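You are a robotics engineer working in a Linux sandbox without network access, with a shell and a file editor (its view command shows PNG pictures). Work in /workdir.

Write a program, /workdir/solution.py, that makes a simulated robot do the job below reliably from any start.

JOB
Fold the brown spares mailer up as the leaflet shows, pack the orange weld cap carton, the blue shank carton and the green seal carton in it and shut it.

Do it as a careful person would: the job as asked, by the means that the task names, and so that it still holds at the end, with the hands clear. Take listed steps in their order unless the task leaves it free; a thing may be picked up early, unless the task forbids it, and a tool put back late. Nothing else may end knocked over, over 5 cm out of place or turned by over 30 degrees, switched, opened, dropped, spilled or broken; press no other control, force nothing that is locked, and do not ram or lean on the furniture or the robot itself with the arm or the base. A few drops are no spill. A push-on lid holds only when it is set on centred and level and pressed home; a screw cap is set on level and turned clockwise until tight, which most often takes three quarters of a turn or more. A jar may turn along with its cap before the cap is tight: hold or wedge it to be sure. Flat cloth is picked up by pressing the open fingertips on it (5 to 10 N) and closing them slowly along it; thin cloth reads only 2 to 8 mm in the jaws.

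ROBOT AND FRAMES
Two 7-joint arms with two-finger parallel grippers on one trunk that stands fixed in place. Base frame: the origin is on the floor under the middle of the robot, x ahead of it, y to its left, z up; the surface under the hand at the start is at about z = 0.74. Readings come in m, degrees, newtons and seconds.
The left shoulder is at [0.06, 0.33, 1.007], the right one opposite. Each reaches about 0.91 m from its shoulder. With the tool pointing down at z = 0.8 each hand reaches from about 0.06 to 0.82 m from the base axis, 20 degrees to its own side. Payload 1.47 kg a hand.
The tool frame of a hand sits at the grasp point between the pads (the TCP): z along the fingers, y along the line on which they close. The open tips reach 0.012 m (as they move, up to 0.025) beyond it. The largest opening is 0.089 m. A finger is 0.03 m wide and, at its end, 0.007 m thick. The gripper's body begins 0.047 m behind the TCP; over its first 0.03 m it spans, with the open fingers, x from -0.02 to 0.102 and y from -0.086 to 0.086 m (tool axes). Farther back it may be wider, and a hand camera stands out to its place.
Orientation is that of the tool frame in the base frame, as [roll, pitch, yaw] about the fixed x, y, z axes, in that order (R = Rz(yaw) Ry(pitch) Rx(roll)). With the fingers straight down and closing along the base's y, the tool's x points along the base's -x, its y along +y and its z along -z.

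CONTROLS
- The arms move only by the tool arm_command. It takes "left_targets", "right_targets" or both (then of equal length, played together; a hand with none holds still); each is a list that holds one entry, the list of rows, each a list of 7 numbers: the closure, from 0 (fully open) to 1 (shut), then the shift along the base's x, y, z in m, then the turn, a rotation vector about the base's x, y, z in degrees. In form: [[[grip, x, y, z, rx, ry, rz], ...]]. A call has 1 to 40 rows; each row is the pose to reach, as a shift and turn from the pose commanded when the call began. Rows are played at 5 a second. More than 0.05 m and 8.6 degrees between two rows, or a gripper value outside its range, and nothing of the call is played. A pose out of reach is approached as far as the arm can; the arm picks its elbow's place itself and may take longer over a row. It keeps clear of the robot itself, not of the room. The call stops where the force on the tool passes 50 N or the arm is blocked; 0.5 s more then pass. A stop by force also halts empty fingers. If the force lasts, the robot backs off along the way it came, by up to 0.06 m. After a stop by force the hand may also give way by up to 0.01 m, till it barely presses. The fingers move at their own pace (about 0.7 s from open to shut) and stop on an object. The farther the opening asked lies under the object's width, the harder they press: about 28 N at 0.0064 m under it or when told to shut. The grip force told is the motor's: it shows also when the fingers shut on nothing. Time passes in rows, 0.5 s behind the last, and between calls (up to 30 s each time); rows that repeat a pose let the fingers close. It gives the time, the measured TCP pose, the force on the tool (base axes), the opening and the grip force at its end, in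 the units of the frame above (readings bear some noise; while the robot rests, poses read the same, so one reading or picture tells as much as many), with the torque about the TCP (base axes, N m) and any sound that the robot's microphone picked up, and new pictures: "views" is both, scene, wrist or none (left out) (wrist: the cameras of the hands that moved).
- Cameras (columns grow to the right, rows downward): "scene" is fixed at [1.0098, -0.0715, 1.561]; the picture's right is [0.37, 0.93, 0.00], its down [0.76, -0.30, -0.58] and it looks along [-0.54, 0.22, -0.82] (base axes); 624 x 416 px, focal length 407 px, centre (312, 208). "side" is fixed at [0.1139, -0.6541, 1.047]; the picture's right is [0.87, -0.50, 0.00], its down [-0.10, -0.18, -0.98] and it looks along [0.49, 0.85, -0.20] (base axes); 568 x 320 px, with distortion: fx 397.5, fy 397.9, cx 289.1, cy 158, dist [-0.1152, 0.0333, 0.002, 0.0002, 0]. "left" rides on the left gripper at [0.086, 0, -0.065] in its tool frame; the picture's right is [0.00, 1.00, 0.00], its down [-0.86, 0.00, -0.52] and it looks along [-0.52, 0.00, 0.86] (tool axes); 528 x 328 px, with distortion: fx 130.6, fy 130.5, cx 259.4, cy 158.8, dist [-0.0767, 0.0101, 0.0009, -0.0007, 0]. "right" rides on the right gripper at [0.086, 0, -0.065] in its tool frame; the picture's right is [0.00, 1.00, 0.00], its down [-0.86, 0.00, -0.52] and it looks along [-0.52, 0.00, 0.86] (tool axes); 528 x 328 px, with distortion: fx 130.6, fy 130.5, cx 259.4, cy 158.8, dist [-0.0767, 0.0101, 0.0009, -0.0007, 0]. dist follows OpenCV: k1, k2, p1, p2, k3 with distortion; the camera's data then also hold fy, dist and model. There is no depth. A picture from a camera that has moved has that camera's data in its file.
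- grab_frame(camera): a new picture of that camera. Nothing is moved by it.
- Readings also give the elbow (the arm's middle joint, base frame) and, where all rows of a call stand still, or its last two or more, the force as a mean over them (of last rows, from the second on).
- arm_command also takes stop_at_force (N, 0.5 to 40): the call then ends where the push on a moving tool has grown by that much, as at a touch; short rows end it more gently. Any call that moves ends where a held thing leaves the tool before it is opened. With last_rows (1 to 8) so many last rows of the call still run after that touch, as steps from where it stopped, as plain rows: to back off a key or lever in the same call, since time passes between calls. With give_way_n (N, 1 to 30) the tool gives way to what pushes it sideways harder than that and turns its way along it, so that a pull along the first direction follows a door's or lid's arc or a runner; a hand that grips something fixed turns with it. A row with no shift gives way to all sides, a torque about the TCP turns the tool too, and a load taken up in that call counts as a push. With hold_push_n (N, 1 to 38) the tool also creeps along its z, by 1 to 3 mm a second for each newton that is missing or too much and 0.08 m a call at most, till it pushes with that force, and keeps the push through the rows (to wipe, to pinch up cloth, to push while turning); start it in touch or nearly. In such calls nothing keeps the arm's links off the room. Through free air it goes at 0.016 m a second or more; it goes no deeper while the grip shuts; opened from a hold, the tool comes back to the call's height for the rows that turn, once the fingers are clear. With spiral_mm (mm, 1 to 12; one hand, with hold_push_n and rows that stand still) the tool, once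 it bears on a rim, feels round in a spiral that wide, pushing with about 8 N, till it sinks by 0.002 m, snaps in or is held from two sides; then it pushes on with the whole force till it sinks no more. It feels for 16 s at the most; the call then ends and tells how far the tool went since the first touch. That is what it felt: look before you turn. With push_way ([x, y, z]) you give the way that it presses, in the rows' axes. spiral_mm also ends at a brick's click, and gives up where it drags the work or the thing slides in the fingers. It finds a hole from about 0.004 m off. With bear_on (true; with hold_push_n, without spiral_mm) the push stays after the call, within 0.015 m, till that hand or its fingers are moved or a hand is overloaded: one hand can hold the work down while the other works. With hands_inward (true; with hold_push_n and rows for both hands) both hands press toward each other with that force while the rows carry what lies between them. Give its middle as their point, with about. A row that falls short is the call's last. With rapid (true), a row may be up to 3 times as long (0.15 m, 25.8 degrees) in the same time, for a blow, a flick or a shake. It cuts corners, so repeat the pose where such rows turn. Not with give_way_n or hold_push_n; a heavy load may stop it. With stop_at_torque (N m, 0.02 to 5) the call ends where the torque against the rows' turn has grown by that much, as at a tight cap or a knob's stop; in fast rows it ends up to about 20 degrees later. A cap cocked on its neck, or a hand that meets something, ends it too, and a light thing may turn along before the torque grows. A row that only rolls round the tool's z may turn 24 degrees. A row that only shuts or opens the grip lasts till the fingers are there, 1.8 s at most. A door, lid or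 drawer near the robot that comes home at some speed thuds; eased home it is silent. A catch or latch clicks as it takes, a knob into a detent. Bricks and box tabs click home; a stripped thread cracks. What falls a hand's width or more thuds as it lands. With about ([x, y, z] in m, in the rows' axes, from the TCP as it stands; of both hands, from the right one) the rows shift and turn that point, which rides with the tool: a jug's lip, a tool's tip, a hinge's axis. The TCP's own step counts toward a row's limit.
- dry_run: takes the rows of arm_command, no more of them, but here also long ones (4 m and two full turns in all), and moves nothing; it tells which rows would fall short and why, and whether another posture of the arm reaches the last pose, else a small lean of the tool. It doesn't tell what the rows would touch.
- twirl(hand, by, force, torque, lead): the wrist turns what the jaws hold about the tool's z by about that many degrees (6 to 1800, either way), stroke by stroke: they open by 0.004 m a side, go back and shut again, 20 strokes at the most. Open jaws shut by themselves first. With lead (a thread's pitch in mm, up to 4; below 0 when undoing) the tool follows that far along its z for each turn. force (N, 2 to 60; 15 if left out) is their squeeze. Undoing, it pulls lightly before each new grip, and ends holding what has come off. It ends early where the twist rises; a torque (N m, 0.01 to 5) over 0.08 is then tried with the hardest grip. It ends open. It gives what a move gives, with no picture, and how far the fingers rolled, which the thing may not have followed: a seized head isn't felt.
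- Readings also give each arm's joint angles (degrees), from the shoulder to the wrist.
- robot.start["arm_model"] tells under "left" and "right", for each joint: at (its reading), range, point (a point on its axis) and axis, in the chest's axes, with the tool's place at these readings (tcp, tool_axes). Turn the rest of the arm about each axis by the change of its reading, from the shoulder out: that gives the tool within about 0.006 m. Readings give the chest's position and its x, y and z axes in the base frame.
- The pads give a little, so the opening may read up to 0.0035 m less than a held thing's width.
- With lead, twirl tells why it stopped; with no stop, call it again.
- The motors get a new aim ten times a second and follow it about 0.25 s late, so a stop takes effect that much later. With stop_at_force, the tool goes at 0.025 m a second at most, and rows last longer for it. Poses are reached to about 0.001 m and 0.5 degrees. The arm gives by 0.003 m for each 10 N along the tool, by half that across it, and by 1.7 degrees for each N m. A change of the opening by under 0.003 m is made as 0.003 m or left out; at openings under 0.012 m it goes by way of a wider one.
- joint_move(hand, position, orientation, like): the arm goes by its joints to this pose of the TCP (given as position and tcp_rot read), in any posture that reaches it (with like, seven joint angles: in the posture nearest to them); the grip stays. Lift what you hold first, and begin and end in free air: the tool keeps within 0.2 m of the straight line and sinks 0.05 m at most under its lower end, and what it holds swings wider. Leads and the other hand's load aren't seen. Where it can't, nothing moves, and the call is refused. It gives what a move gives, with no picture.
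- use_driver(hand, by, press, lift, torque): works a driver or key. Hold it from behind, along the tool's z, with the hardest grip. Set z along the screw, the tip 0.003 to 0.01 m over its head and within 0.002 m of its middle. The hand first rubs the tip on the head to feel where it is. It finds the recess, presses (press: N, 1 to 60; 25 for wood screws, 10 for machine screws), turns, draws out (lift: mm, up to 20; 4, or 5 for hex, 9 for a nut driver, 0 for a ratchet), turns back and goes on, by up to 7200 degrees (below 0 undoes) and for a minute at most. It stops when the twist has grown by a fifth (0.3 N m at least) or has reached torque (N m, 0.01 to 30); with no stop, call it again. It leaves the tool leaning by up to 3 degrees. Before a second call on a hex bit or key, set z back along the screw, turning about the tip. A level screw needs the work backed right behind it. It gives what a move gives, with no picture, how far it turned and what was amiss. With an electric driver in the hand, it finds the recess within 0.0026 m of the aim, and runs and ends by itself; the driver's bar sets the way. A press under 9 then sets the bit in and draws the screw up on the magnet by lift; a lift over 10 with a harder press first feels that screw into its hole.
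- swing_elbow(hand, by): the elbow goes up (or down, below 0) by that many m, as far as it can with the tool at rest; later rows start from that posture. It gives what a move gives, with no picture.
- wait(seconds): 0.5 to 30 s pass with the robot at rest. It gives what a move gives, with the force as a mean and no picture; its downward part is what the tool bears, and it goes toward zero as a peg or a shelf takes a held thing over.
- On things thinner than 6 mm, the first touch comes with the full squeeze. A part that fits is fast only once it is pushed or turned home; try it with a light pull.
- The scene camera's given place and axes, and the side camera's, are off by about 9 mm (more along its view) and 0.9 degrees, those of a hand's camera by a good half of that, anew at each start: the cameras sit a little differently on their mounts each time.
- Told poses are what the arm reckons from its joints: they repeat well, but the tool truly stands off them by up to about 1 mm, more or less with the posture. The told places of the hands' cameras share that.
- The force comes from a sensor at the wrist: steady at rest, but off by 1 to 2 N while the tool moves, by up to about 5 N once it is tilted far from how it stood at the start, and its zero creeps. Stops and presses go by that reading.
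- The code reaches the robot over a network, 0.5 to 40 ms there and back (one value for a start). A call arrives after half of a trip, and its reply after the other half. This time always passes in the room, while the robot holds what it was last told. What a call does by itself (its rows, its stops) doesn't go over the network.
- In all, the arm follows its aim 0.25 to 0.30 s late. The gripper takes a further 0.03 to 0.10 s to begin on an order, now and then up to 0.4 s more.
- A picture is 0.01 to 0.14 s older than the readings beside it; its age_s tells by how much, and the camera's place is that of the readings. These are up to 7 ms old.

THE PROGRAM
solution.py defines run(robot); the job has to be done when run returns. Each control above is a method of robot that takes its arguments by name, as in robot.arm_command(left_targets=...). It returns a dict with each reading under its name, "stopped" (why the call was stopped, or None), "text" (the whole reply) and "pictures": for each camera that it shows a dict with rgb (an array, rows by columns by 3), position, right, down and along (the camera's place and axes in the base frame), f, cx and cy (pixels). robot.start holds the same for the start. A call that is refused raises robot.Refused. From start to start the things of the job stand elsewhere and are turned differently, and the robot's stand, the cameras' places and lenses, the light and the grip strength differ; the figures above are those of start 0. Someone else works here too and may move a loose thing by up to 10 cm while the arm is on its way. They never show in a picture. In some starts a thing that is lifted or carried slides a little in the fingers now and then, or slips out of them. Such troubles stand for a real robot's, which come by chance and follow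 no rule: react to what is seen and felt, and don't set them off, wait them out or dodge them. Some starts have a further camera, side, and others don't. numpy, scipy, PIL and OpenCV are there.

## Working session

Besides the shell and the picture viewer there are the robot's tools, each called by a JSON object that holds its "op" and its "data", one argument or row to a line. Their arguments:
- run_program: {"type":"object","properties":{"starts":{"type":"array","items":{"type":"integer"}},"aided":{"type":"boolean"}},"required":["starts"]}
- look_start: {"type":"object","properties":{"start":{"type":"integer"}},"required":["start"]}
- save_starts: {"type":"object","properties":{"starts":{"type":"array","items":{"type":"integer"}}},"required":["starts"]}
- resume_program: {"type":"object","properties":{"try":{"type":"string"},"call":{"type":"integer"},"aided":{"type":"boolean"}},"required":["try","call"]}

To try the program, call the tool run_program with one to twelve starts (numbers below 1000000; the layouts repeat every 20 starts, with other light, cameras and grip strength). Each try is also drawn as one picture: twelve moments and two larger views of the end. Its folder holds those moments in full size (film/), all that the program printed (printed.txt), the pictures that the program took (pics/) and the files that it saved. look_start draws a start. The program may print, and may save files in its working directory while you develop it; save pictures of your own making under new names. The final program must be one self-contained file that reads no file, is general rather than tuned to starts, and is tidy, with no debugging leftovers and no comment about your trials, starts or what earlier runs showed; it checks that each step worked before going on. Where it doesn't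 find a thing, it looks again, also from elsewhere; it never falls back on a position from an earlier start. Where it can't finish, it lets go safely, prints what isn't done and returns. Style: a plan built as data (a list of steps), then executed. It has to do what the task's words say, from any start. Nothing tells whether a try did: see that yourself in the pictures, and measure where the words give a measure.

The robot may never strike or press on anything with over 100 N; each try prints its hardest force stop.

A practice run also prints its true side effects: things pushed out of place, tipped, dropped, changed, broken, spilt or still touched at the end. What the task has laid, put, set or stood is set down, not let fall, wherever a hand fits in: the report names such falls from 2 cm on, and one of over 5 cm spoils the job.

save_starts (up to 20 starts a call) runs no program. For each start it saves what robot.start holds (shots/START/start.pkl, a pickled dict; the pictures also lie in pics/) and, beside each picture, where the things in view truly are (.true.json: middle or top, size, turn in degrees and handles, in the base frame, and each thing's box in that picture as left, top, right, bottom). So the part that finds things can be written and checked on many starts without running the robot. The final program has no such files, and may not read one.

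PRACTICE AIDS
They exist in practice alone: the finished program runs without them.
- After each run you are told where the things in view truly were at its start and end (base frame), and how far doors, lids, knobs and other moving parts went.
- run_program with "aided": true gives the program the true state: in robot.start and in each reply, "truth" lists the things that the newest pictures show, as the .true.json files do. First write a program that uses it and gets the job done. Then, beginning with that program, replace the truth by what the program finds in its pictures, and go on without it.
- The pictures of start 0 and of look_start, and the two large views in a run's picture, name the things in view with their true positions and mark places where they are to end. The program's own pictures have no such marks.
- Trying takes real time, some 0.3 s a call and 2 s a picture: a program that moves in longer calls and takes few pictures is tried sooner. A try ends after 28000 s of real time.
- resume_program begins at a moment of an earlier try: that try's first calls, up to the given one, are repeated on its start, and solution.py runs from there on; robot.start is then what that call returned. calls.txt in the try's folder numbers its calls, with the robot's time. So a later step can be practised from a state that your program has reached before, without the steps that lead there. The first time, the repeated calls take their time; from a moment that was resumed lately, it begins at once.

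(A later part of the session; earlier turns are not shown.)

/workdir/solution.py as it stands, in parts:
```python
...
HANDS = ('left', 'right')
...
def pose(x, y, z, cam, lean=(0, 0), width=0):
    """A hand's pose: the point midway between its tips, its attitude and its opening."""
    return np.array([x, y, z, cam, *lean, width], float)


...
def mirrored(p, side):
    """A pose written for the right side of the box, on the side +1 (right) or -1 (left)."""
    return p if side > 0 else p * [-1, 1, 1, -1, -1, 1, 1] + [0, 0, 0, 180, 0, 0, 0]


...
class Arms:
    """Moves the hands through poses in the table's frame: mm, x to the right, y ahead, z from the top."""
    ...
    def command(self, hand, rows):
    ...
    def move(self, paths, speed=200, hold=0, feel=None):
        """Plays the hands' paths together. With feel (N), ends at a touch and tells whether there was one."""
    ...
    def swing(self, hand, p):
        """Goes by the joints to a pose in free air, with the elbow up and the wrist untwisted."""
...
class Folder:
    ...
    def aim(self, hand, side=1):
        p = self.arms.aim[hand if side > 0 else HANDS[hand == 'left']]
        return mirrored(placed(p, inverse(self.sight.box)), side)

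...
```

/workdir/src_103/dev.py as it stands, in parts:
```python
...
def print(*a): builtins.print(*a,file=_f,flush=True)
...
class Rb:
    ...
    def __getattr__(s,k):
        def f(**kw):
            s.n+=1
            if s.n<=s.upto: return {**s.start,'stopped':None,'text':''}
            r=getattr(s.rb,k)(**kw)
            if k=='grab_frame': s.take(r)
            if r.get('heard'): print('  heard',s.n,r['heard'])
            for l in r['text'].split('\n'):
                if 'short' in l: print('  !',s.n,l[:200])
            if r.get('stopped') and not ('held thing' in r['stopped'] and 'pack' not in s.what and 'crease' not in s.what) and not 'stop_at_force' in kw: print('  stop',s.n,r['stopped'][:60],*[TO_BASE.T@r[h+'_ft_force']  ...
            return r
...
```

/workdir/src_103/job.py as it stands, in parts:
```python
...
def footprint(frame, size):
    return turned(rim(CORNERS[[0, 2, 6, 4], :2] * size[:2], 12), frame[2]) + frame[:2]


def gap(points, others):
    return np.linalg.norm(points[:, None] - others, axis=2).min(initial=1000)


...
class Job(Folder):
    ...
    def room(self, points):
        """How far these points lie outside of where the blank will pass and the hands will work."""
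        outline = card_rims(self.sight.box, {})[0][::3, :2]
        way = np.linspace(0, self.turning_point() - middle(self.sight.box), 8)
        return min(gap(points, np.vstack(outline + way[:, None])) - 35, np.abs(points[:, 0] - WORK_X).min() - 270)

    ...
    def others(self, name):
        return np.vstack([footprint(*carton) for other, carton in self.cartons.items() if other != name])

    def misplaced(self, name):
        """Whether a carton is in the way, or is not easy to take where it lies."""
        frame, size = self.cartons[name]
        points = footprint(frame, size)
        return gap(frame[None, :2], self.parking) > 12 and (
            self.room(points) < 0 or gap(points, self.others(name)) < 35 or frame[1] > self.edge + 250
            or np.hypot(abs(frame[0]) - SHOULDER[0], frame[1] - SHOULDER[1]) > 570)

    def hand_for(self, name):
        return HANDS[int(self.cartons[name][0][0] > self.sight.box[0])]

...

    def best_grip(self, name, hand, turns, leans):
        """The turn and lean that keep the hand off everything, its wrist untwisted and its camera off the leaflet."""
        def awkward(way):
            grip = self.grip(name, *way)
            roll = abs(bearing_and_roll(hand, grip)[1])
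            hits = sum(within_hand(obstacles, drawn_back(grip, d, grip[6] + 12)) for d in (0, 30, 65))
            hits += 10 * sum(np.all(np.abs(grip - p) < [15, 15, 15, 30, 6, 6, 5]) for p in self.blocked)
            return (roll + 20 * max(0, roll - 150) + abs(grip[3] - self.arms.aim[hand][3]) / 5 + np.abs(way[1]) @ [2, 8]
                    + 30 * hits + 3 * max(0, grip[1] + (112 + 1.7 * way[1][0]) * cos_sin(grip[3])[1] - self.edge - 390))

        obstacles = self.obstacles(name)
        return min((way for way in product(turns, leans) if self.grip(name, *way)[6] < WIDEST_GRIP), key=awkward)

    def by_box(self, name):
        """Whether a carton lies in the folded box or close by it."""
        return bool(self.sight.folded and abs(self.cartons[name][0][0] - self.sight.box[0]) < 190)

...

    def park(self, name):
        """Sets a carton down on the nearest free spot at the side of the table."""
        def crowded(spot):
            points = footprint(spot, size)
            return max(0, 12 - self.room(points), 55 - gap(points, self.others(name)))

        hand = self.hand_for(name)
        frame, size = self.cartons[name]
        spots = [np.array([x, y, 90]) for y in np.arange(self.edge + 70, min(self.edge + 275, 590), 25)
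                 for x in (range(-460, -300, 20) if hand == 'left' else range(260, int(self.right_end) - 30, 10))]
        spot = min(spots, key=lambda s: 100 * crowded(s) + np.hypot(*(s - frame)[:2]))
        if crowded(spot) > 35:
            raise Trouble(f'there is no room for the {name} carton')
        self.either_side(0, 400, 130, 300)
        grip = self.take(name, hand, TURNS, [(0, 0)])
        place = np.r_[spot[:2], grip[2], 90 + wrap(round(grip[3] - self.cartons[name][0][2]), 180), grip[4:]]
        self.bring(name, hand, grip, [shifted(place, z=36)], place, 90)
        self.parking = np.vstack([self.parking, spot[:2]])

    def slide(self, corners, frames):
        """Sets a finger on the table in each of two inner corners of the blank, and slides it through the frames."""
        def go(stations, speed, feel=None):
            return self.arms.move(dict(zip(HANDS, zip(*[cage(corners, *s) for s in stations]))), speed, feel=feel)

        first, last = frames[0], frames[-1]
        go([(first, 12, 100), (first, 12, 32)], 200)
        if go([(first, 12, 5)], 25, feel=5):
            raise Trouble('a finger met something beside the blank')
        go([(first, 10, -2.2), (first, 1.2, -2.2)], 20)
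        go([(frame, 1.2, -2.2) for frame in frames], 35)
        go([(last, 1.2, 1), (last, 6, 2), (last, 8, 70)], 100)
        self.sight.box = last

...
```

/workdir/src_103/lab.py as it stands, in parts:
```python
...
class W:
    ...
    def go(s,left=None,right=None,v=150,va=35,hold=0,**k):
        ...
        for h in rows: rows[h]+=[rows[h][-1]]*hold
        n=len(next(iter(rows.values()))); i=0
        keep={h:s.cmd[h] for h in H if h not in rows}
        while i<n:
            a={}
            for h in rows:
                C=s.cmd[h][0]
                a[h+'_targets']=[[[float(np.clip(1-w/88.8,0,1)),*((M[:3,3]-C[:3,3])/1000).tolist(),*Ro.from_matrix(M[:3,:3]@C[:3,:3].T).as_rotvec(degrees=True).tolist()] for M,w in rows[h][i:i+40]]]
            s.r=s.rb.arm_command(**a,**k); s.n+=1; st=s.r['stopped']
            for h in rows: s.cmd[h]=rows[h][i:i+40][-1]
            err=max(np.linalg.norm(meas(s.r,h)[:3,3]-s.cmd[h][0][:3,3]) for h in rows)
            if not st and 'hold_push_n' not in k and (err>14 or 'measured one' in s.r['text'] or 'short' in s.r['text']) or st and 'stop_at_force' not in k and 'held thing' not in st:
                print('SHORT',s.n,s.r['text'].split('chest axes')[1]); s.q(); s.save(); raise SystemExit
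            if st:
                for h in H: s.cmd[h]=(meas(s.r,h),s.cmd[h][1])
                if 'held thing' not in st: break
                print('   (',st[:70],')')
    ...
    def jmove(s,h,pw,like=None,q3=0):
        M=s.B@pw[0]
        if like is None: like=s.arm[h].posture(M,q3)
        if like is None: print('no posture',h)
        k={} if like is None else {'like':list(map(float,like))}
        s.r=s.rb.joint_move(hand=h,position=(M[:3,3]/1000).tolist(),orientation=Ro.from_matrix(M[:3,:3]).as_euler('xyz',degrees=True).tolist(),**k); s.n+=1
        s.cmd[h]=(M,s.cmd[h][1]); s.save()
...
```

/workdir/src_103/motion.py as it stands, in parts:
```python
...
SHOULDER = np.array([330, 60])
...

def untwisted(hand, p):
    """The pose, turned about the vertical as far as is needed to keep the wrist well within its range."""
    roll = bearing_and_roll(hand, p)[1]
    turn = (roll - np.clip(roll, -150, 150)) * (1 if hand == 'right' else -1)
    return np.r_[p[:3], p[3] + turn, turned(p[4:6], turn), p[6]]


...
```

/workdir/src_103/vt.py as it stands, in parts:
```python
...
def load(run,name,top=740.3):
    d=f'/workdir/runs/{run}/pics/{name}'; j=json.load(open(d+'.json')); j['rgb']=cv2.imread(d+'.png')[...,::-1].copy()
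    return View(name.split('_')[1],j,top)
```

View /workdir/runs/105_start61/film.png

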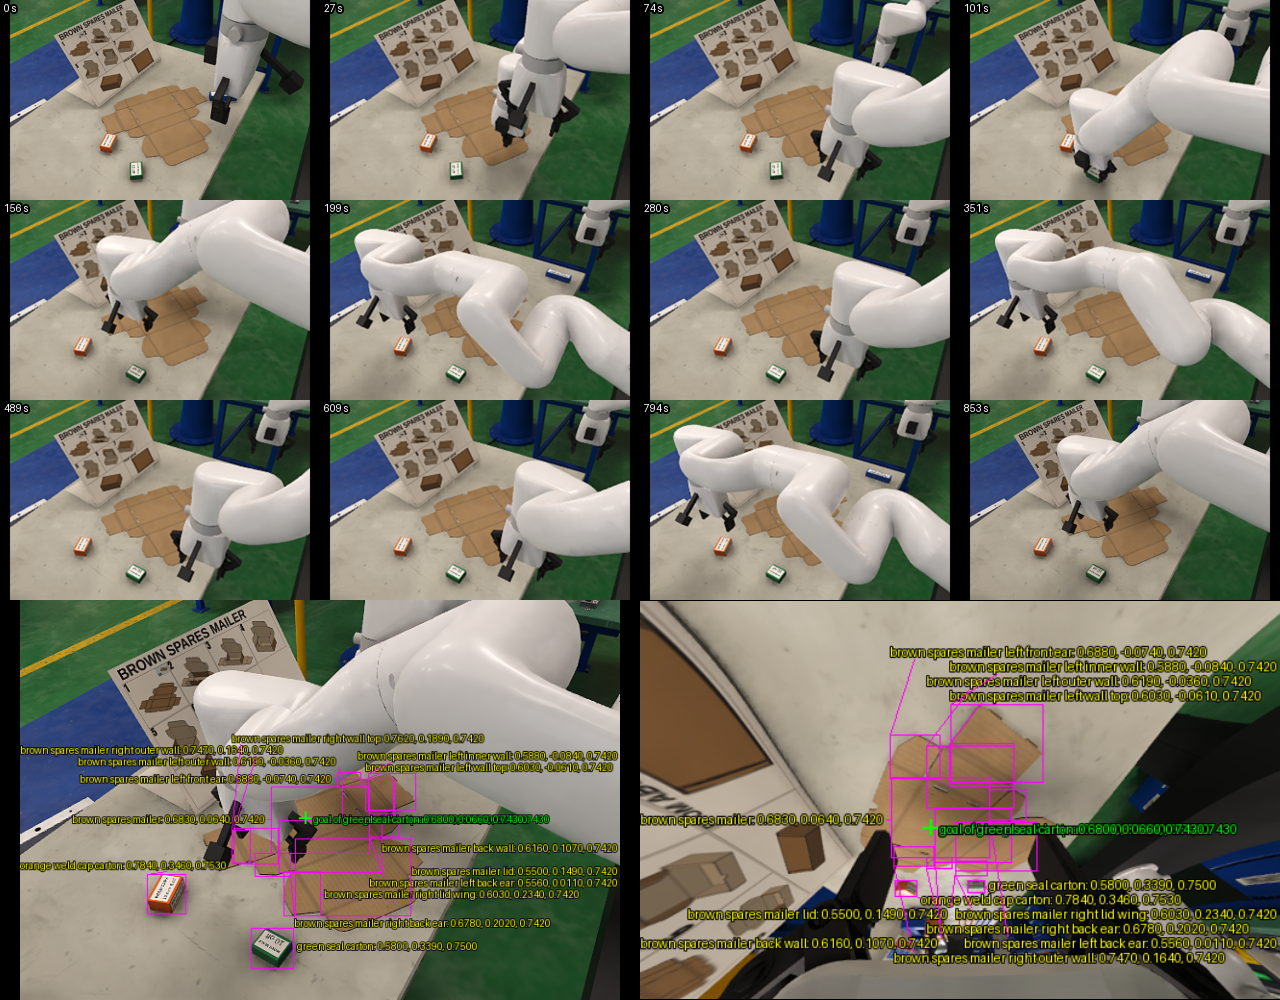

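```bash
cd /workdir; awk '{print $1,$2,$4}' runs/105_start61/calls.txt | sed 's/arm_command/a/; s/grab_frame/G/; s/joint_move/J/' | head -120 | tr '\n' ';' ; ls src; cat src/dev.py; cat X Y Z L
```

```text
1 5.7 J;2 11.3 J;3 14.7 a;4 14.7 G;5 14.8 G;6 18.2 a;7 18.3 G;8 18.4 G;9 26.9 a;10 26.9 G;11 30.7 a;12 34.8 a;13 34.9 G;14 34.9 G;15 38.3 a;16 38.4 G;17 38.5 G;18 42.7 a;19 42.7 G;20 42.8 G;21 46.4 a;22 46.5 G;23 46.5 G;24 53.1 a;25 53.2 G;26 53.3 G;27 57.8 a;28 57.8 G;29 57.9 G;30 63.5 a;31 63.5 G;32 64.9 a;33 66.5 a;34 67.8 a;35 68.8 a;36 70.8 a;37 71.5 a;38 74.0 a;39 75.6 a;40 77.2 a;41 80.7 a;42 80.8 G;43 80.8 G;44 84.7 a;45 84.7 G;46 84.8 G;47 88.7 a;48 88.7 G;49 90.2 a;50 91.8 a;51 93.2 a;52 94.2 a;53 97.9 a;54 98.7 a;55 100.8 a;56 102.2 a;57 103.8 a;58 109.5 a;59 109.6 G;60 109.7 G;61 113.1 a;62 113.1 G;63 113.2 G;64 120.6 a;65 120.7 G;66 122.6 a;67 122.7 G;68 124.3 a;69 125.4 a;70 126.7 a;71 132.1 a;72 132.1 G;73 132.2 G;74 135.6 a;75 135.6 G;76 135.7 G;77 138.8 a;78 140.0 a;79 140.9 a;80 143.8 a;81 143.8 G;82 143.9 G;83 147.4 a;84 147.4 G;85 147.5 G;86 150.8 a;87 151.9 a;88 152.9 a;89 155.8 a;90 155.9 G;91 155.9 G;92 159.7 a;93 159.7 G;94 159.8 G;95 162.9 a;96 164.1 a;97 165.1 a;98 168.0 a;99 168.1 G;100 168.2 G;101 171.6 a;102 171.6 G;103 171.7 G;104 174.8 a;105 176.0 a;106 177.1 a;107 180.0 a;108 180.1 G;109 180.2 G;110 183.7 a;111 183.8 G;112 183.9 G;113 187.0 a;114 188.1 a;115 189.1 a;116 191.9 a;117 191.9 G;118 192.1 G;119 195.6 a;120 195.7 G;__pycache__
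blank.py
clear.py
cstat.py
ctest.py
dev.py
ex.py
ex_body.py
fake.py
fold.py
head.txt
job.py
lab.py
log.txt
mkhist.py
motion.py
obs.py
old
ov.py
probe.py
probe2.py
sight.py
t1.py
t2.py
t3.py
t4.py
vt.py
import sys,os,glob,pickle,builtins,traceback
import numpy as np
from motion import *
import job,fold
np.set_printoptions(precision=1,suppress=True,linewidth=200)
_f=open('log.txt','a')
def print(*a): builtins.print(*a,file=_f,flush=True)
job.print=lambda t: print('  T:',t.split(': ',1)[-1][:70])
NM={'blue':'blue shank carton','green':'green seal carton','orange':'orange weld cap carton'}
def key(n):
    w=n.split(); sd={'left':-1,'right':1}.get(w[0])
    if not sd: return w[0]
    return {'wall top':'top','inner wall':'inner','outer wall':'outer','lid wing':'wing'}.get(' '.join(w[1:]),' '.join(w[1:])),sd
def ab(k): return k if isinstance(k,str) else 'lr'[k[1]>0]+''.join(x[0] for x in k[0].split())
def tb(m): return np.array([-m['centre'][1]*1000,m['centre'][0]*1000,wrap(m['yaw']+90)])
class Rb:
    upto=0
    def __init__(s,rb,n): s.rb=rb; s.n=n; s.start=rb.start; s.Refused=rb.Refused; s.truth={}; s.take(rb.start)
    def take(s,r):
        for t in r.get('truth') or []: s.truth[t['name'].replace('brown spares mailer ','')]=t
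    def __getattr__(s,k):
        def f(**kw):
            s.n+=1
            if s.n<=s.upto: return {**s.start,'stopped':None,'text':''}
            r=getattr(s.rb,k)(**kw)
            if k=='grab_frame': s.take(r)
            if r.get('heard'): print('  heard',s.n,r['heard'])
            for l in r['text'].split('\n'):
                if 'short' in l: print('  !',s.n,l[:200])
            if r.get('stopped') and not ('held thing' in r['stopped'] and 'pack' not in s.what and 'crease' not in s.what) and not 'stop_at_force' in kw: print('  stop',s.n,r['stopped'][:60],*[TO_BASE.T@r[h+'_ft_force'] for h in HANDS])
            return r
        return f
class Dev(job.Job):
    loud=()
    def views(s,hands=HANDS):
        s.robot.truth={}; return super().views(hands)
    def tang(s): return {key(n):t['now'] for n,t in s.robot.truth.items() if 'now' in t}
    def looked(s,views,q):
        m=s.robot.truth.get('brown spares mailer'); T=s.tang(); S=s.sight; A=S.angles
        want=job.PLAN[s.k].creases or {}
        ks=[k for k in job.PANELS if k!='base' and (k in want and k[0] not in ('top',) or abs(T.get(k,A.get(k,0))-A.get(k,0))>7 and not (k[0] in('outer','top','inner','front ear','back ear') and s.k>7) or k in('front','back') and s.k in(7,9))]
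        o=' '.join(f"{ab(k)}={A.get(k,0):.0f}"+(f"/{T[k]:.0f}" if k in T else '') for k in ks)
        e=np.r_[(S.box-tb(m))[:2],wrap(S.box[2]-tb(m)[2])] if m else np.zeros(3)
        print(f'[{s.robot.n}] q={q:.2f}',np.int32(np.round(S.box)),f"err{e}" if np.abs(e).max()>1.6 else '',o, *[f'{h[0]}q3={s.arms.reply[h+"_joint angles"][2]:.0f}' for h in HANDS if abs(s.arms.reply[h+"_joint angles"][2])>45])
        pickle.dump((views,s.sight,s.robot.truth),open(f'look{s.robot.n}.pkl','wb')) if s.keep else None
    def spotted(s,name):
        if s.aided and s.k>1: s.views(['right' if s.cartons[name][0][0]>s.sight.box[0] else 'left']) if NM[name] not in s.robot.truth or s.arms.aim['left'][6]<80 and s.arms.aim['left'][6]>20 or 20<s.arms.aim['right'][6]<80 else None
        t=s.robot.truth.get(NM[name]); f,size=s.cartons[name]
        e=np.r_[(f-tb(t))[:2],wrap(f[2]-tb(t)[2],180)] if t else np.zeros(3)
        if s.k==1 or np.abs(e).max()>3 or tuple(size)!=job.CARTONS[name]: print(f'[{s.robot.n}]',name,np.int32(np.round(f)),size if tuple(size)!=job.CARTONS[name] else '',f"err{e}" if np.abs(e).max()>3 else '')
    def note(s,lab,cams=None):
        if s.robot.n<s.robot.upto or not (s.loud is True or lab in s.loud or s.step in s.loud): return
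        A=s.arms; o=''
        if s.aided:
            s.views(cams or (('right',) if s.side>0 else ('left',))); m=s.robot.truth.get('brown spares mailer')
            if m: o=f"d{tb(m)-s.sight.box} t{m['tilt']} "
            o+=' '.join(f'{ab(k)}={v:.0f}' for k,v in s.tang().items() if abs(v)>1.5 and not (k[0] in('outer','top','inner') and s.k>9) and not (k[0].endswith('ear') and s.k>7 and abs(v-90)<2))
        print(f'[{s.robot.n}]',lab,o,'|',*[f"{h[0]} e{A.measured(h,width=A.aim[h][6])[:3]-A.aim[h][:3]} F{A.force(h)}"+(f" w{A.width(h):.1f}/{A.reply[h+'_grip_force']:.1f}" if A.width(h)>.5 else '')+(f" q3={A.reply[h+'_joint angles'][2]:.0f}" if abs(A.reply[h+'_joint angles'][2])>45 else '') for h in HANDS])
def main(robot,resume=None,stop=99,only=None,cls=None,upto=0,fresh=0,**kw):
    rb=Rb(robot,0); j=(cls or Dev)(rb); k0=0; hist={}; j.keep=False
    if resume:
        hist=pickle.load(open(glob.glob(f'/workdir/runs/{resume[0]:03d}_*/hist.pkl' if isinstance(resume[0],int) else f'/workdir/runs/{resume[0]}/hist.pkl')[0],'rb')); k0=resume[1]
        rb.n,a,d=hist[k0]; j.__dict__.update(d); j.arms.__dict__.update(a)
    rb.upto=upto; ts=Arms.take_stock
    if upto: Arms.take_stock=lambda a: ts(a) if rb.n>upto else None
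    j.__dict__.update(kw); j.aided=bool(rb.truth) or bool(resume)
    for k in list(only or range(k0,len(job.PLAN)))+[99]:
        hist[k]=pickle.loads(pickle.dumps((rb.n,{a:b for a,b in j.arms.__dict__.items() if a in('aim','top')},{a:b for a,b in j.__dict__.items() if a not in('robot','arms','loud','keep','drops')})))
        pickle.dump(hist,open('hist.pkl','wb'))
        if k>=stop or k==99: print(f'== stop {k} @{rb.n}'); break
        st=job.PLAN[k]; rb.what=st.what; j.k=k; j.step=(st.args[0] if st.action is job.Job.at_edge else st.action).__name__; j.side=st.args[0] if st.args and st.args[0] in (1,-1) else 1
        if fresh:
            rb.n=fresh; fresh=0; j.arms.aim={h:j.arms.measured(h,c) for h,c in zip(HANDS,getattr(j,"cams",(180,0)))}
            if not getattr(j,"nolook",0): j.look({c:a[0] for c,a in (st.creases or {}).items()})
        print(f'=={k} {j.step[:10]} @{rb.n}')
        try: ok=j.carry_out(st)
        except SystemExit: return
        except Exception: print(traceback.format_exc(-2)[-500:]); return
        if k==0: print(' top',round(j.arms.top,1))
        if k==1: print(' edge',round(j.edge,1),round(j.right_end)); j.looked([],0); [j.spotted(n) for n in j.cartons]
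        if not ok: print('FAILED',st.what); return
#!/bin/bash
printf "import sys; sys.path.insert(0,'/workdir/src')\nimport dev,ex\ndef run(robot): dev.main(robot,cls=ex.X,$1)\n" > /workdir/solution.py
#!/bin/bash
printf "import sys; sys.path.insert(0,'/workdir/src')\nimport dev,ex\ndef run(robot): dev.main(robot,cls=ex.Drop,$1)\n" > /workdir/solution.py
#!/bin/bash
printf "import sys; sys.path.insert(0,'/workdir/src')\nimport dev,ex\ndef run(robot): dev.main(robot,cls=ex.Shoot,$1)\n" > /workdir/solution.py
#!/bin/bash
# L [count] [grep -v pattern]
for d in $(ls -d /workdir/runs/* | tail -${1:-1}); do echo; echo "#### $(basename $d)"; sed 's/  */ /g; s/\[ /[/g; s/ \]/]/g; s/ $//' $d/log.txt | grep -Ev "${2:-XXXX}" | awk '{ if ($0 ~ /^==/ || length($0)>70) printf "\n%s", $0; else printf " %s", $0 }'; done; echo
```

```bash
cd /workdir; cat > /tmp/d.py <<'E'
import json,glob,numpy as np
for s in range(20):
    T={}
    for f in glob.glob(f'shots/{s}/**/*.true.json',recursive=True):
        d=json.load(open(f)); 
        for t in (d if isinstance(d,list) else d.get('things',d.get('truth',[]))): T[t['name']]=t
    o=[]
    for n in ('orange weld cap carton','green seal carton','blue shank carton','brown spares mailer'):
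        if n in T:
            c=np.array(T[n]['centre'])*1000; o.append(f"{n[:3]}({-c[1]:.0f},{c[0]:.0f}) r{np.hypot(abs(c[1])-330,c[0]-60):.0f}")
    print(s,*o)
E
python3 /tmp/d.py
cat > src/reach.py <<'E'
from dev import *
import dev
def main(robot):
    A=Arms(robot)
    for hand,side in zip(HANDS,(-1,1)): A.swing(hand,mirrored(pose(270,400,260,0),side))
    A.move({'left':[pose(-330,560,160,180,width=50)]})
    def ok(p):
        rows=list(np.linspace(A.aim['left'],p,20)[1:])
        t=robot.dry_run(left_targets=A.command('left',rows))['text']
        return 'short' not in t or 'No row' in t or 'no row' in t, t
    dev.print(ok(pose(-330,600,100,180,width=50))[1]); dev.print(ok(pose(-330,900,100,180,width=50))[1][:600])
    for z in (10,75,120):
        o=[]
        for lean in (0,10,20,30,40):
            lo,hi=600,920
            while hi-lo>3:
                m=(lo+hi)/2
                if ok(pose(-330,60+m,z,180,(0,-lean),50))[0]: lo=m
                else: hi=m
            o.append(round(lo))
        dev.print(z,o)
E
printf "import sys; sys.path.insert(0,'/workdir/src')\nimport reach\ndef run(robot): reach.main(robot)\n" > solution.py
```

```text
0 ora(-367,619) r560 gre(-367,472) r414 blu(204,590) r545 bro(-140,462) r445
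1 ora(-292,723) r664 gre(-330,585) r525 blu(120,488) r477 bro(-64,683) r677
2 ora(-290,437) r379 gre(-389,378) r323 blu(292,358) r300 bro(69,447) r467
3 ora(-345,332) r272 gre(-97,347) r370 blu(324,346) r286 bro(154,472) r448
4 ora(-428,544) r494 gre(-364,381) r323 blu(250,385) r335 bro(-75,456) r471
5 ora(-335,584) r524 gre(-229,450) r403 blu(318,459) r399 bro(33,615) r629
6 ora(-283,410) r353 gre(-264,606) r550 blu(329,545) r485 bro(-12,480) r527
7 ora(-254,441) r389 gre(-343,298) r238 blu(371,303) r246 bro(90,420) r433
8 ora(-400,260) r212 gre(-382,405) r349 blu(254,330) r280 bro(-31,339) r409
9 ora(-381,562) r505 gre(-331,675) r615 blu(164,595) r560 bro(-3,557) r595
10 ora(-330,563) r503 gre(-358,642) r583 blu(293,567) r508 bro(-72,536) r541
11 ora(-374,409) r352 gre(-353,615) r555 blu(355,387) r328 bro(-50,445) r476
12 ora(-416,305) r260 gre(-257,343) r292 blu(283,327) r271 bro(-5,400) r470
13 ora(-365,359) r301 gre(-435,417) r372 blu(78,365) r396 bro(-122,488) r476
14 ora(-360,605) r546 gre(-257,400) r348 blu(310,565) r505 bro(-28,415) r466
15 ora(-266,624) r568 gre(-277,448) r392 blu(275,322) r268 bro(5,504) r550
16 ora(-220,629) r580 gre(-237,526) r475 blu(345,548) r488 bro(24,543) r572
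17 ora(-260,511) r456 gre(-356,478) r419 blu(300,578) r519 bro(48,609) r617
18 ora(-210,396) r357 gre(-261,493) r438 blu(273,582) r525 bro(-34,499) r529
19 ora(-512,453) r433 gre(-328,553) r493 blu(156,511) r483 bro(-67,604) r604
```

{"op": "run_program", "data": {
  "starts": [61],
  "aided": true
}}

```text
start 61: the program ran to its end; ended at 18 s after 110 calls; force stops 0; side effects: none; picture: runs/106_start61/film.png
truly, at the start (base frame, m): brown spares mailer middle [0.683, 0.064, 0.741], turned 57.0 degrees; orange weld cap carton middle [0.723, 0.292, 0.753], turned -73.0 degrees; brown spares mailer inside top [0.679, 0.066, 0.743], turned 57.0 degrees; blue shank carton middle [0.488, -0.12, 0.753], turned 30.0 degrees; green seal carton middle [0.585, 0.33, 0.75], turned 127.0 degrees; brown spares mailer left inner wall middle [0.588, -0.085, 0.741], turned to 0.0 degrees (shut 90.0, open 0.0); brown spares mailer left back ear middle [0.556, 0.01, 0.741], turned to 0.0 degrees (shut 90.0, open 0.0); brown spares mailer left wall top middle [0.603, -0.061, 0.741], turned to 0.0 degrees (shut 90.0, open 0.0); brown spares mailer left lid wing middle [0.495, 0.065, 0.741], turned to 0.0 degrees (shut 90.0, open 0.0); brown spares mailer left outer wall middle [0.619, -0.036, 0.741], turned to -0.0 degrees (shut 90.0, open 0.0); brown spares mailer left front ear middle [0.688, -0.074, 0.741], turned to -0.0 degrees (shut 90.0, open 0.0); brown spares mailer tuck flap middle [0.488, 0.189, 0.741], turned to -0.0 degrees (shut 90.0, open 0.0); brown spares mailer back wall middle [0.616, 0.107, 0.741], turned to -0.0 degrees (shut 90.0, open 0.0); brown spares mailer lid middle [0.55, 0.149, 0.741], turned to -0.0 degrees (shut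 90.0, open 0.0); brown spares mailer right lid wing middle [0.603, 0.234, 0.741], turned to 0.0 degrees (shut 90.0, open 0.0); brown spares mailer front wall middle [0.75, 0.021, 0.741], turned to 0.0 degrees (shut 90.0, open 0.0)
truly, at the end (base frame, m): brown spares mailer middle [0.683, 0.064, 0.741], turned 57.0 degrees; orange weld cap carton middle [0.723, 0.292, 0.753], turned -73.0 degrees; brown spares mailer inside top [0.679, 0.066, 0.743], turned 57.0 degrees; blue shank carton middle [0.488, -0.12, 0.753], turned 30.0 degrees; green seal carton middle [0.585, 0.33, 0.75], turned 127.0 degrees; brown spares mailer right lid wing middle [0.603, 0.234, 0.741], turned to 0.0 degrees (shut 90.0, open 0.0); brown spares mailer tuck flap middle [0.488, 0.189, 0.741], turned to -0.0 degrees (shut 90.0, open 0.0); brown spares mailer right back ear middle [0.678, 0.202, 0.741], turned to 0.0 degrees (shut 90.0, open 0.0); brown spares mailer lid middle [0.55, 0.149, 0.741], turned to -0.0 degrees (shut 90.0, open 0.0); brown spares mailer back wall middle [0.616, 0.107, 0.741], turned to -0.0 degrees (shut 90.0, open 0.0); brown spares mailer right wall top middle [0.762, 0.189, 0.741], turned to 0.0 degrees (shut 90.0, open 0.0); brown spares mailer right inner wall middle [0.778, 0.212, 0.741], turned to 0.0 degrees (shut 90.0, open 0.0); brown spares mailer right outer wall middle [0.747, 0.164, 0.741], turned to -0.0 degrees (shut 90.0, open 0.0); brown spares mailer left lid wing middle [0.495, 0.065, 0.741], turned to 0.0 degrees (shut 90.0, open 0.0); brown spares mailer left back ear middle [0.556, 0.01, 0.741], turned to 0.0 degrees (shut 90.0, open 0.0); brown spares mailer right front ear middle [0.81, 0.117, 0.741], turned to -0.0 degrees (shut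 90.0, open 0.0)
truly, parts that move: brown spares mailer left inner wall turns from 90 (shut) to 0 (open) degrees: 0 at the start, 0 to 0 on the way, 0 at the end; brown spares mailer left back ear turns from 90 (shut) to 0 (open) degrees: 0 at the start, 0 to 0 on the way, 0 at the end; brown spares mailer left wall top turns from 90 (shut) to 0 (open) degrees: 0 at the start, 0 to 0 on the way, 0 at the end; brown spares mailer left lid wing turns from 90 (shut) to 0 (open) degrees: 0 at the start, 0 to 0 on the way, 0 at the end; brown spares mailer left outer wall turns from 90 (shut) to 0 (open) degrees: -0 at the start, -0 to -0 on the way, -0 at the end; brown spares mailer left front ear turns from 90 (shut) to 0 (open) degrees: -0 at the start, -0 to -0 on the way, -0 at the end; brown spares mailer tuck flap turns from 90 (shut) to 0 (open) degrees: -0 at the start, -0 to -0 on the way, -0 at the end; brown spares mailer back wall turns from 90 (shut) to 0 (open) degrees: -0 at the start, -0 to -0 on the way, -0 at the end
```

```bash
cd /workdir; ./B; cat runs/106_*/log.txt
```

```text
1353 lines, longest 120
every row is in reach
left hand would fall short: row 13, 14, 15, 16, 17, 18, 19 (row 13: the arm is stretched; short by 0.02 m and 0.0 degrees; no clear posture reaches the last pose from here)
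10 [728, 772, 815, 848, 875]
75 [722, 770, 815, 852, 882]
120 [715, 765, 810, 850, 882]
```

```bash
cd /workdir
python3 - <<'E'
import re
p='src/motion.py'; s=open(p).read()
s=s.replace('''def untwisted(hand, p):''','''def stretch(p):
    """How far from its shoulder the nearer arm has to reach for p; a lean toward the shoulder shortens that."""
    out = p[:2] - SHOULDER * [np.sign(p[0]), 1]
    return np.hypot(*out) + 4.5 * p[4:6] @ out / np.hypot(*out)


def untwisted(hand, p):''')
open(p,'w').write(s)
p='src/job.py'; s=open(p).read()
old=s[s.index('    def misplaced(self, name):'):s.index('    def hand_for(self, name):')]
new='''    def remote(self, name, margin=0):
        """Whether a carton lies too near the leaflet or too far from the shoulder to be taken every way."""
        x, y, _ = self.cartons[name][0]
        return max(y - self.edge - 250, stretch(pose(x, y, 0, 0)) - 570) > margin

    def misplaced(self, name):
        """Whether a carton is in the way, or is not easy to take where it lies."""
        frame, size = self.cartons[name]
        points = footprint(frame, size)
        return gap(frame[None, :2], self.parking) > 12 and (
            self.room(points) < 0 or gap(points, self.others(name)) < 35 or self.remote(name))

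'''
s=s.replace(old,new)
print(s[s.index('    def best_grip'):s.index('    def by_box')])
print(s[s.index('    def park('):s.index('    def slide(')])
open(p,'w').write(s)
E
cat src/ex.py | head -80; cat src/fake.py | head -60
```

```text
    def best_grip(self, name, hand, turns, leans):
        """The turn and lean that keep the hand off everything, its wrist untwisted and its camera off the leaflet."""
        def awkward(way):
            grip = self.grip(name, *way)
            roll = abs(bearing_and_roll(hand, grip)[1])
            hits = sum(within_hand(obstacles, drawn_back(grip, d, grip[6] + 12)) for d in (0, 30, 65))
            hits += 10 * sum(np.all(np.abs(grip - p) < [15, 15, 15, 30, 6, 6, 5]) for p in self.blocked)
            return (roll + 20 * max(0, roll - 150) + abs(grip[3] - self.arms.aim[hand][3]) / 5 + np.abs(way[1]) @ [2, 8]
                    + 30 * hits + 3 * max(0, grip[1] + (112 + 1.7 * way[1][0]) * cos_sin(grip[3])[1] - self.edge - 390))

        obstacles = self.obstacles(name)
        return min((way for way in product(turns, leans) if self.grip(name, *way)[6] < WIDEST_GRIP), key=awkward)


    def park(self, name):
        """Sets a carton down on the nearest free spot at the side of the table."""
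        def crowded(spot):
            points = footprint(spot, size)
            return max(0, 12 - self.room(points), 55 - gap(points, self.others(name)))

        hand = self.hand_for(name)
        frame, size = self.cartons[name]
        spots = [np.array([x, y, 90]) for y in np.arange(self.edge + 70, min(self.edge + 275, 590), 25)
                 for x in (range(-460, -300, 20) if hand == 'left' else range(260, int(self.right_end) - 30, 10))]
        spot = min(spots, key=lambda s: 100 * crowded(s) + np.hypot(*(s - frame)[:2]))
        if crowded(spot) > 35:
            raise Trouble(f'there is no room for the {name} carton')
        self.either_side(0, 400, 130, 300)
        grip = self.take(name, hand, TURNS, [(0, 0)])
        place = np.r_[spot[:2], grip[2], 90 + wrap(round(grip[3] - self.cartons[name][0][2]), 180), grip[4:]]
        self.bring(name, hand, grip, [shifted(place, z=36)], place, 90)
        self.parking = np.vstack([self.parking, spot[:2]])


from dev import *
from fold import *
from job import *
import dev,re
print=dev.print
class X(Dev):
    def st(s,lab):
        A=s.arms; s.views(); T=s.tang(); h=HANDS[s.side>0]; o=HANDS[s.side<0]; sd=s.side
        g=lambda k:f"{T[k]:.0f}" if k in T else '?'
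        m=s.robot.truth.get('brown spares mailer')
        print(f"[{s.robot.n}] {lab} o/t/i {g(('outer',sd))}/{g(('top',sd))}/{g(('inner',sd))} f/b {g('front')}/{g('back')} ears {g(('front ear',sd))}/{g(('back ear',sd))} t{m['tilt'] if m else ''} at{mirrored(placed(A.measured(h),inverse(s.sight.box)),sd)[:3]} F{A.force(h)} w{A.width(h):.1f}/{A.reply[h+'_grip_force']:.1f} H{A.force(o)}")
    def lock_side(s,side):
        def go(path,speed,hold=0,lab=''):
            s.go(right=path,speed=speed,hold=hold,side=side); s.st(lab or np.atleast_2d(path)[-1][[0,2,6]])
        s.st('start')
        exec(open('/workdir/src/ex_body.py').read())
        raise SystemExit
class Drop(Dev):
    """drops={name:[x,...]}: lets go where the hand is x from the box's middle"""
    pause=2; blocked=[]
    def bring(s,name,hand,grip,way,place,yaw):
        xs=s.drops.get(name)
        if xs and len(way)>3:
            x=xs.pop(0); P=np.vstack([np.linspace(a,b,40) for a,b in zip(way,way[1:])])
            loc=np.array([abs(placed(p,inverse(s.sight.box))[0]) for p in P]); i=int(np.argmin(np.abs(loc-x)))
            s.arms.move({hand:way[:i//40+1]+[P[i]]},speed=120)
            s.arms.move({hand:[shifted(P[i],width=P[i][6]+9)]},hold=s.pause)
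            s.arms.move({hand:[shifted(p,width=p[6]+9) for p in way[i//40+1:]]},speed=120)
            s.arms.move({hand:[way[-1]]},hold=2)
            s.views(); t=s.robot.truth.get(NM[name]); print('  drop',name,x,t and (np.round(placed(pose(*tb(t)[:2],t['centre'][2]*1000-740,tb(t)[2]),inverse(s.sight.box))[:4]),t.get('tilt')))
            way=way[-1:]
        super().bring(name,hand,grip,way,place,yaw)
class Shoot(Dev):
    def carry_out(s,step):
        out=[]; s.views()
        for name in CARTONS:
            for hand in HANDS:
                s.stand_by(180,0); s.views(); t=s.robot.truth.get(NM[name])
                if t: s.cartons[name]=(tb(t),np.array(CARTONS[name]))
                way=s.best_grip(name,hand,TURNS,list(product((0,20,35),(0,9,-9)))); g=s.grip(name,*way); print(name,hand,way,g)
                free=[s.sight.box[0]+(250 if hand=='right' else -250),g[1],120]; now=s.arms.aim[hand]
                over=shifted(g,z=65,width=g[6]+12)
                s.arms.move({hand:[np.r_[free,now[3:]],np.r_[free,over[3:]]]})
                for d in ((0,0,0),(8,-12,0),(0,0,35)):
                    s.arms.move({hand:[shifted(over,*d)]}); v=s.views([hand]); out.append((name,v,s.cartons[name][0]))
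                s.arms.move({hand:[np.r_[free,over[3:]]]})
        pickle.dump((s.sight,out),open('shoot.pkl','wb')); raise SystemExit
class Top(X):
    def carry_out(s,step):
        s.lock_side(s.side)
"""offline reach check: python3 fake.py"""
import sys,pickle,numpy as np
from scipy.spatial.transform import Rotation as Ro
from lab import Arm,T
from motion import *
import job
st=pickle.load(open('/workdir/shots/11/start.pkl','rb'))
class Fake:
    class Refused(Exception): pass
    def __init__(s):
        s.A={h:Arm(st['arm_model'][h],np.array([0,0,1.007])) for h in HANDS}
        s.q={h:np.array(st[h+'_joint angles']) for h in HANDS}
        s.M={h:T(np.array(st[h+'_position'])*1000,Ro.from_euler('xyz',st[h+'_tcp_rot'],degrees=True).as_matrix()) for h in HANDS}
        s.w={h:88.8 for h in HANDS}; s.start=s.rep(); s.n=0; s.reset()
    def reset(s): s.stat={h:[] for h in HANDS}; s.bad=[]
    def rep(s):
        r={'stopped':None,'text':''}
        for h in HANDS:
            r[h+'_position']=s.M[h][:3,3]/1000; r[h+'_tcp_rot']=Ro.from_matrix(s.M[h][:3,:3]).as_euler('xyz',degrees=True); r[h+'_grip_width']=s.w[h]/1000; r[h+'_ft_force']=np.zeros(3); r[h+'_grip_force']=0; r[h+'_joint angles']=s.q[h]
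        return r
    def joint_move(s,hand,position,orientation,like):
        s.M[hand]=T(np.array(position)*1000,Ro.from_euler('xyz',orientation,degrees=True).as_matrix())
        s.q[hand],ok=s.A[hand].ik(s.M[hand],like)
        if not ok: s.bad.append((hand,'jm'))
        return s.rep()
    def arm_command(s,**k):
        s.n+=1
        for h in HANDS:
            if h+'_targets' not in k: continue
            C=s.M[h]; rows=k[h+'_targets'][0]; prev=C
            for i,r in enumerate(rows):
                M=T(C[:3,3]+np.array(r[1:4])*1000,Ro.from_rotvec(r[4:],degrees=True).as_matrix()@C[:3,:3])
                if np.linalg.norm(M[:3,3]-prev[:3,3])>50 or np.degrees(Ro.from_matrix(M[:3,:3]@prev[:3,:3].T).magnitude())>8.6: s.bad.append((h,'long row',s.n))
                prev=M; s.M[h]=M; s.w[h]=(1-r[0])*88.8
                if i%2 and i<len(rows)-1: continue
                q0=s.q[h]; q,ok=s.A[h].ik(M,q0)
                if not ok or np.abs(q-q0).max()>100: s.bad.append((h,s.n,i,np.round(q).astype(int).tolist(),np.round(M[:3,3]).tolist()))
                s.q[h]=q; s.stat[h].append(q)
        return s.rep()
class J(job.Job):
    def note(s,*a,**k): pass
    def spotted(s,*a): pass
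    def views(s,hands=HANDS): return []
    def spot(s,*a): return True
    def carry(s,name,hand,path): s.arms.move({hand:path})
    def look(s,*a): s.beside_box()
    def put(s,name,hand,place,yaw):
        super().put(name,hand,place,yaw); s.log.append(f'{name}>{np.int32(place[:2])}'); return True
    def slide(s,corner,frames):
        super().slide(corner,frames); s.log.append(f'{frames[0][2]:.0f}slide L{max(abs(p[5]) for f in frames for p in job.cage(corner,f,1.2,0)):.0f}>{frames[-1][2]:.0f} ymax{max(card_rims(f,{})[0][:,1].max() for f in frames[1:])-s.edge:.0f}')
    log=[]
from sight import *
EDGES={0:337,6:337,9:337,10:337,19:337,1:387,5:387,16:387,17:387,2:237,3:237,7:237,12:237,15:237,4:287,11:287,13:287,14:287,18:287,8:187}
def place(n):
    import vt
    T=vt.truth(n); st=pickle.load(open(f'/workdir/shots/{n}/start.pkl','rb'))
    f=Fake(); j=J(f); j.edge=EDGES[n]; j.sight.box=vt.tbox(T['brown spares mailer']); j.log=[]
    j.right_end=Sight().table_edge([View(h,st['pictures'][h],740) for h in HANDS],(1,0),np.arange(250.,700),j.edge+np.arange(10.,350,5)) or 500
    for h,sd in zip(HANDS,(-1,1)): j.arms.swing(h,mirrored(pose(270,400,260,0),sd))
    for k,nm in (('blue','blue shank carton'),('green','green seal carton'),('orange','orange weld cap carton')):
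```

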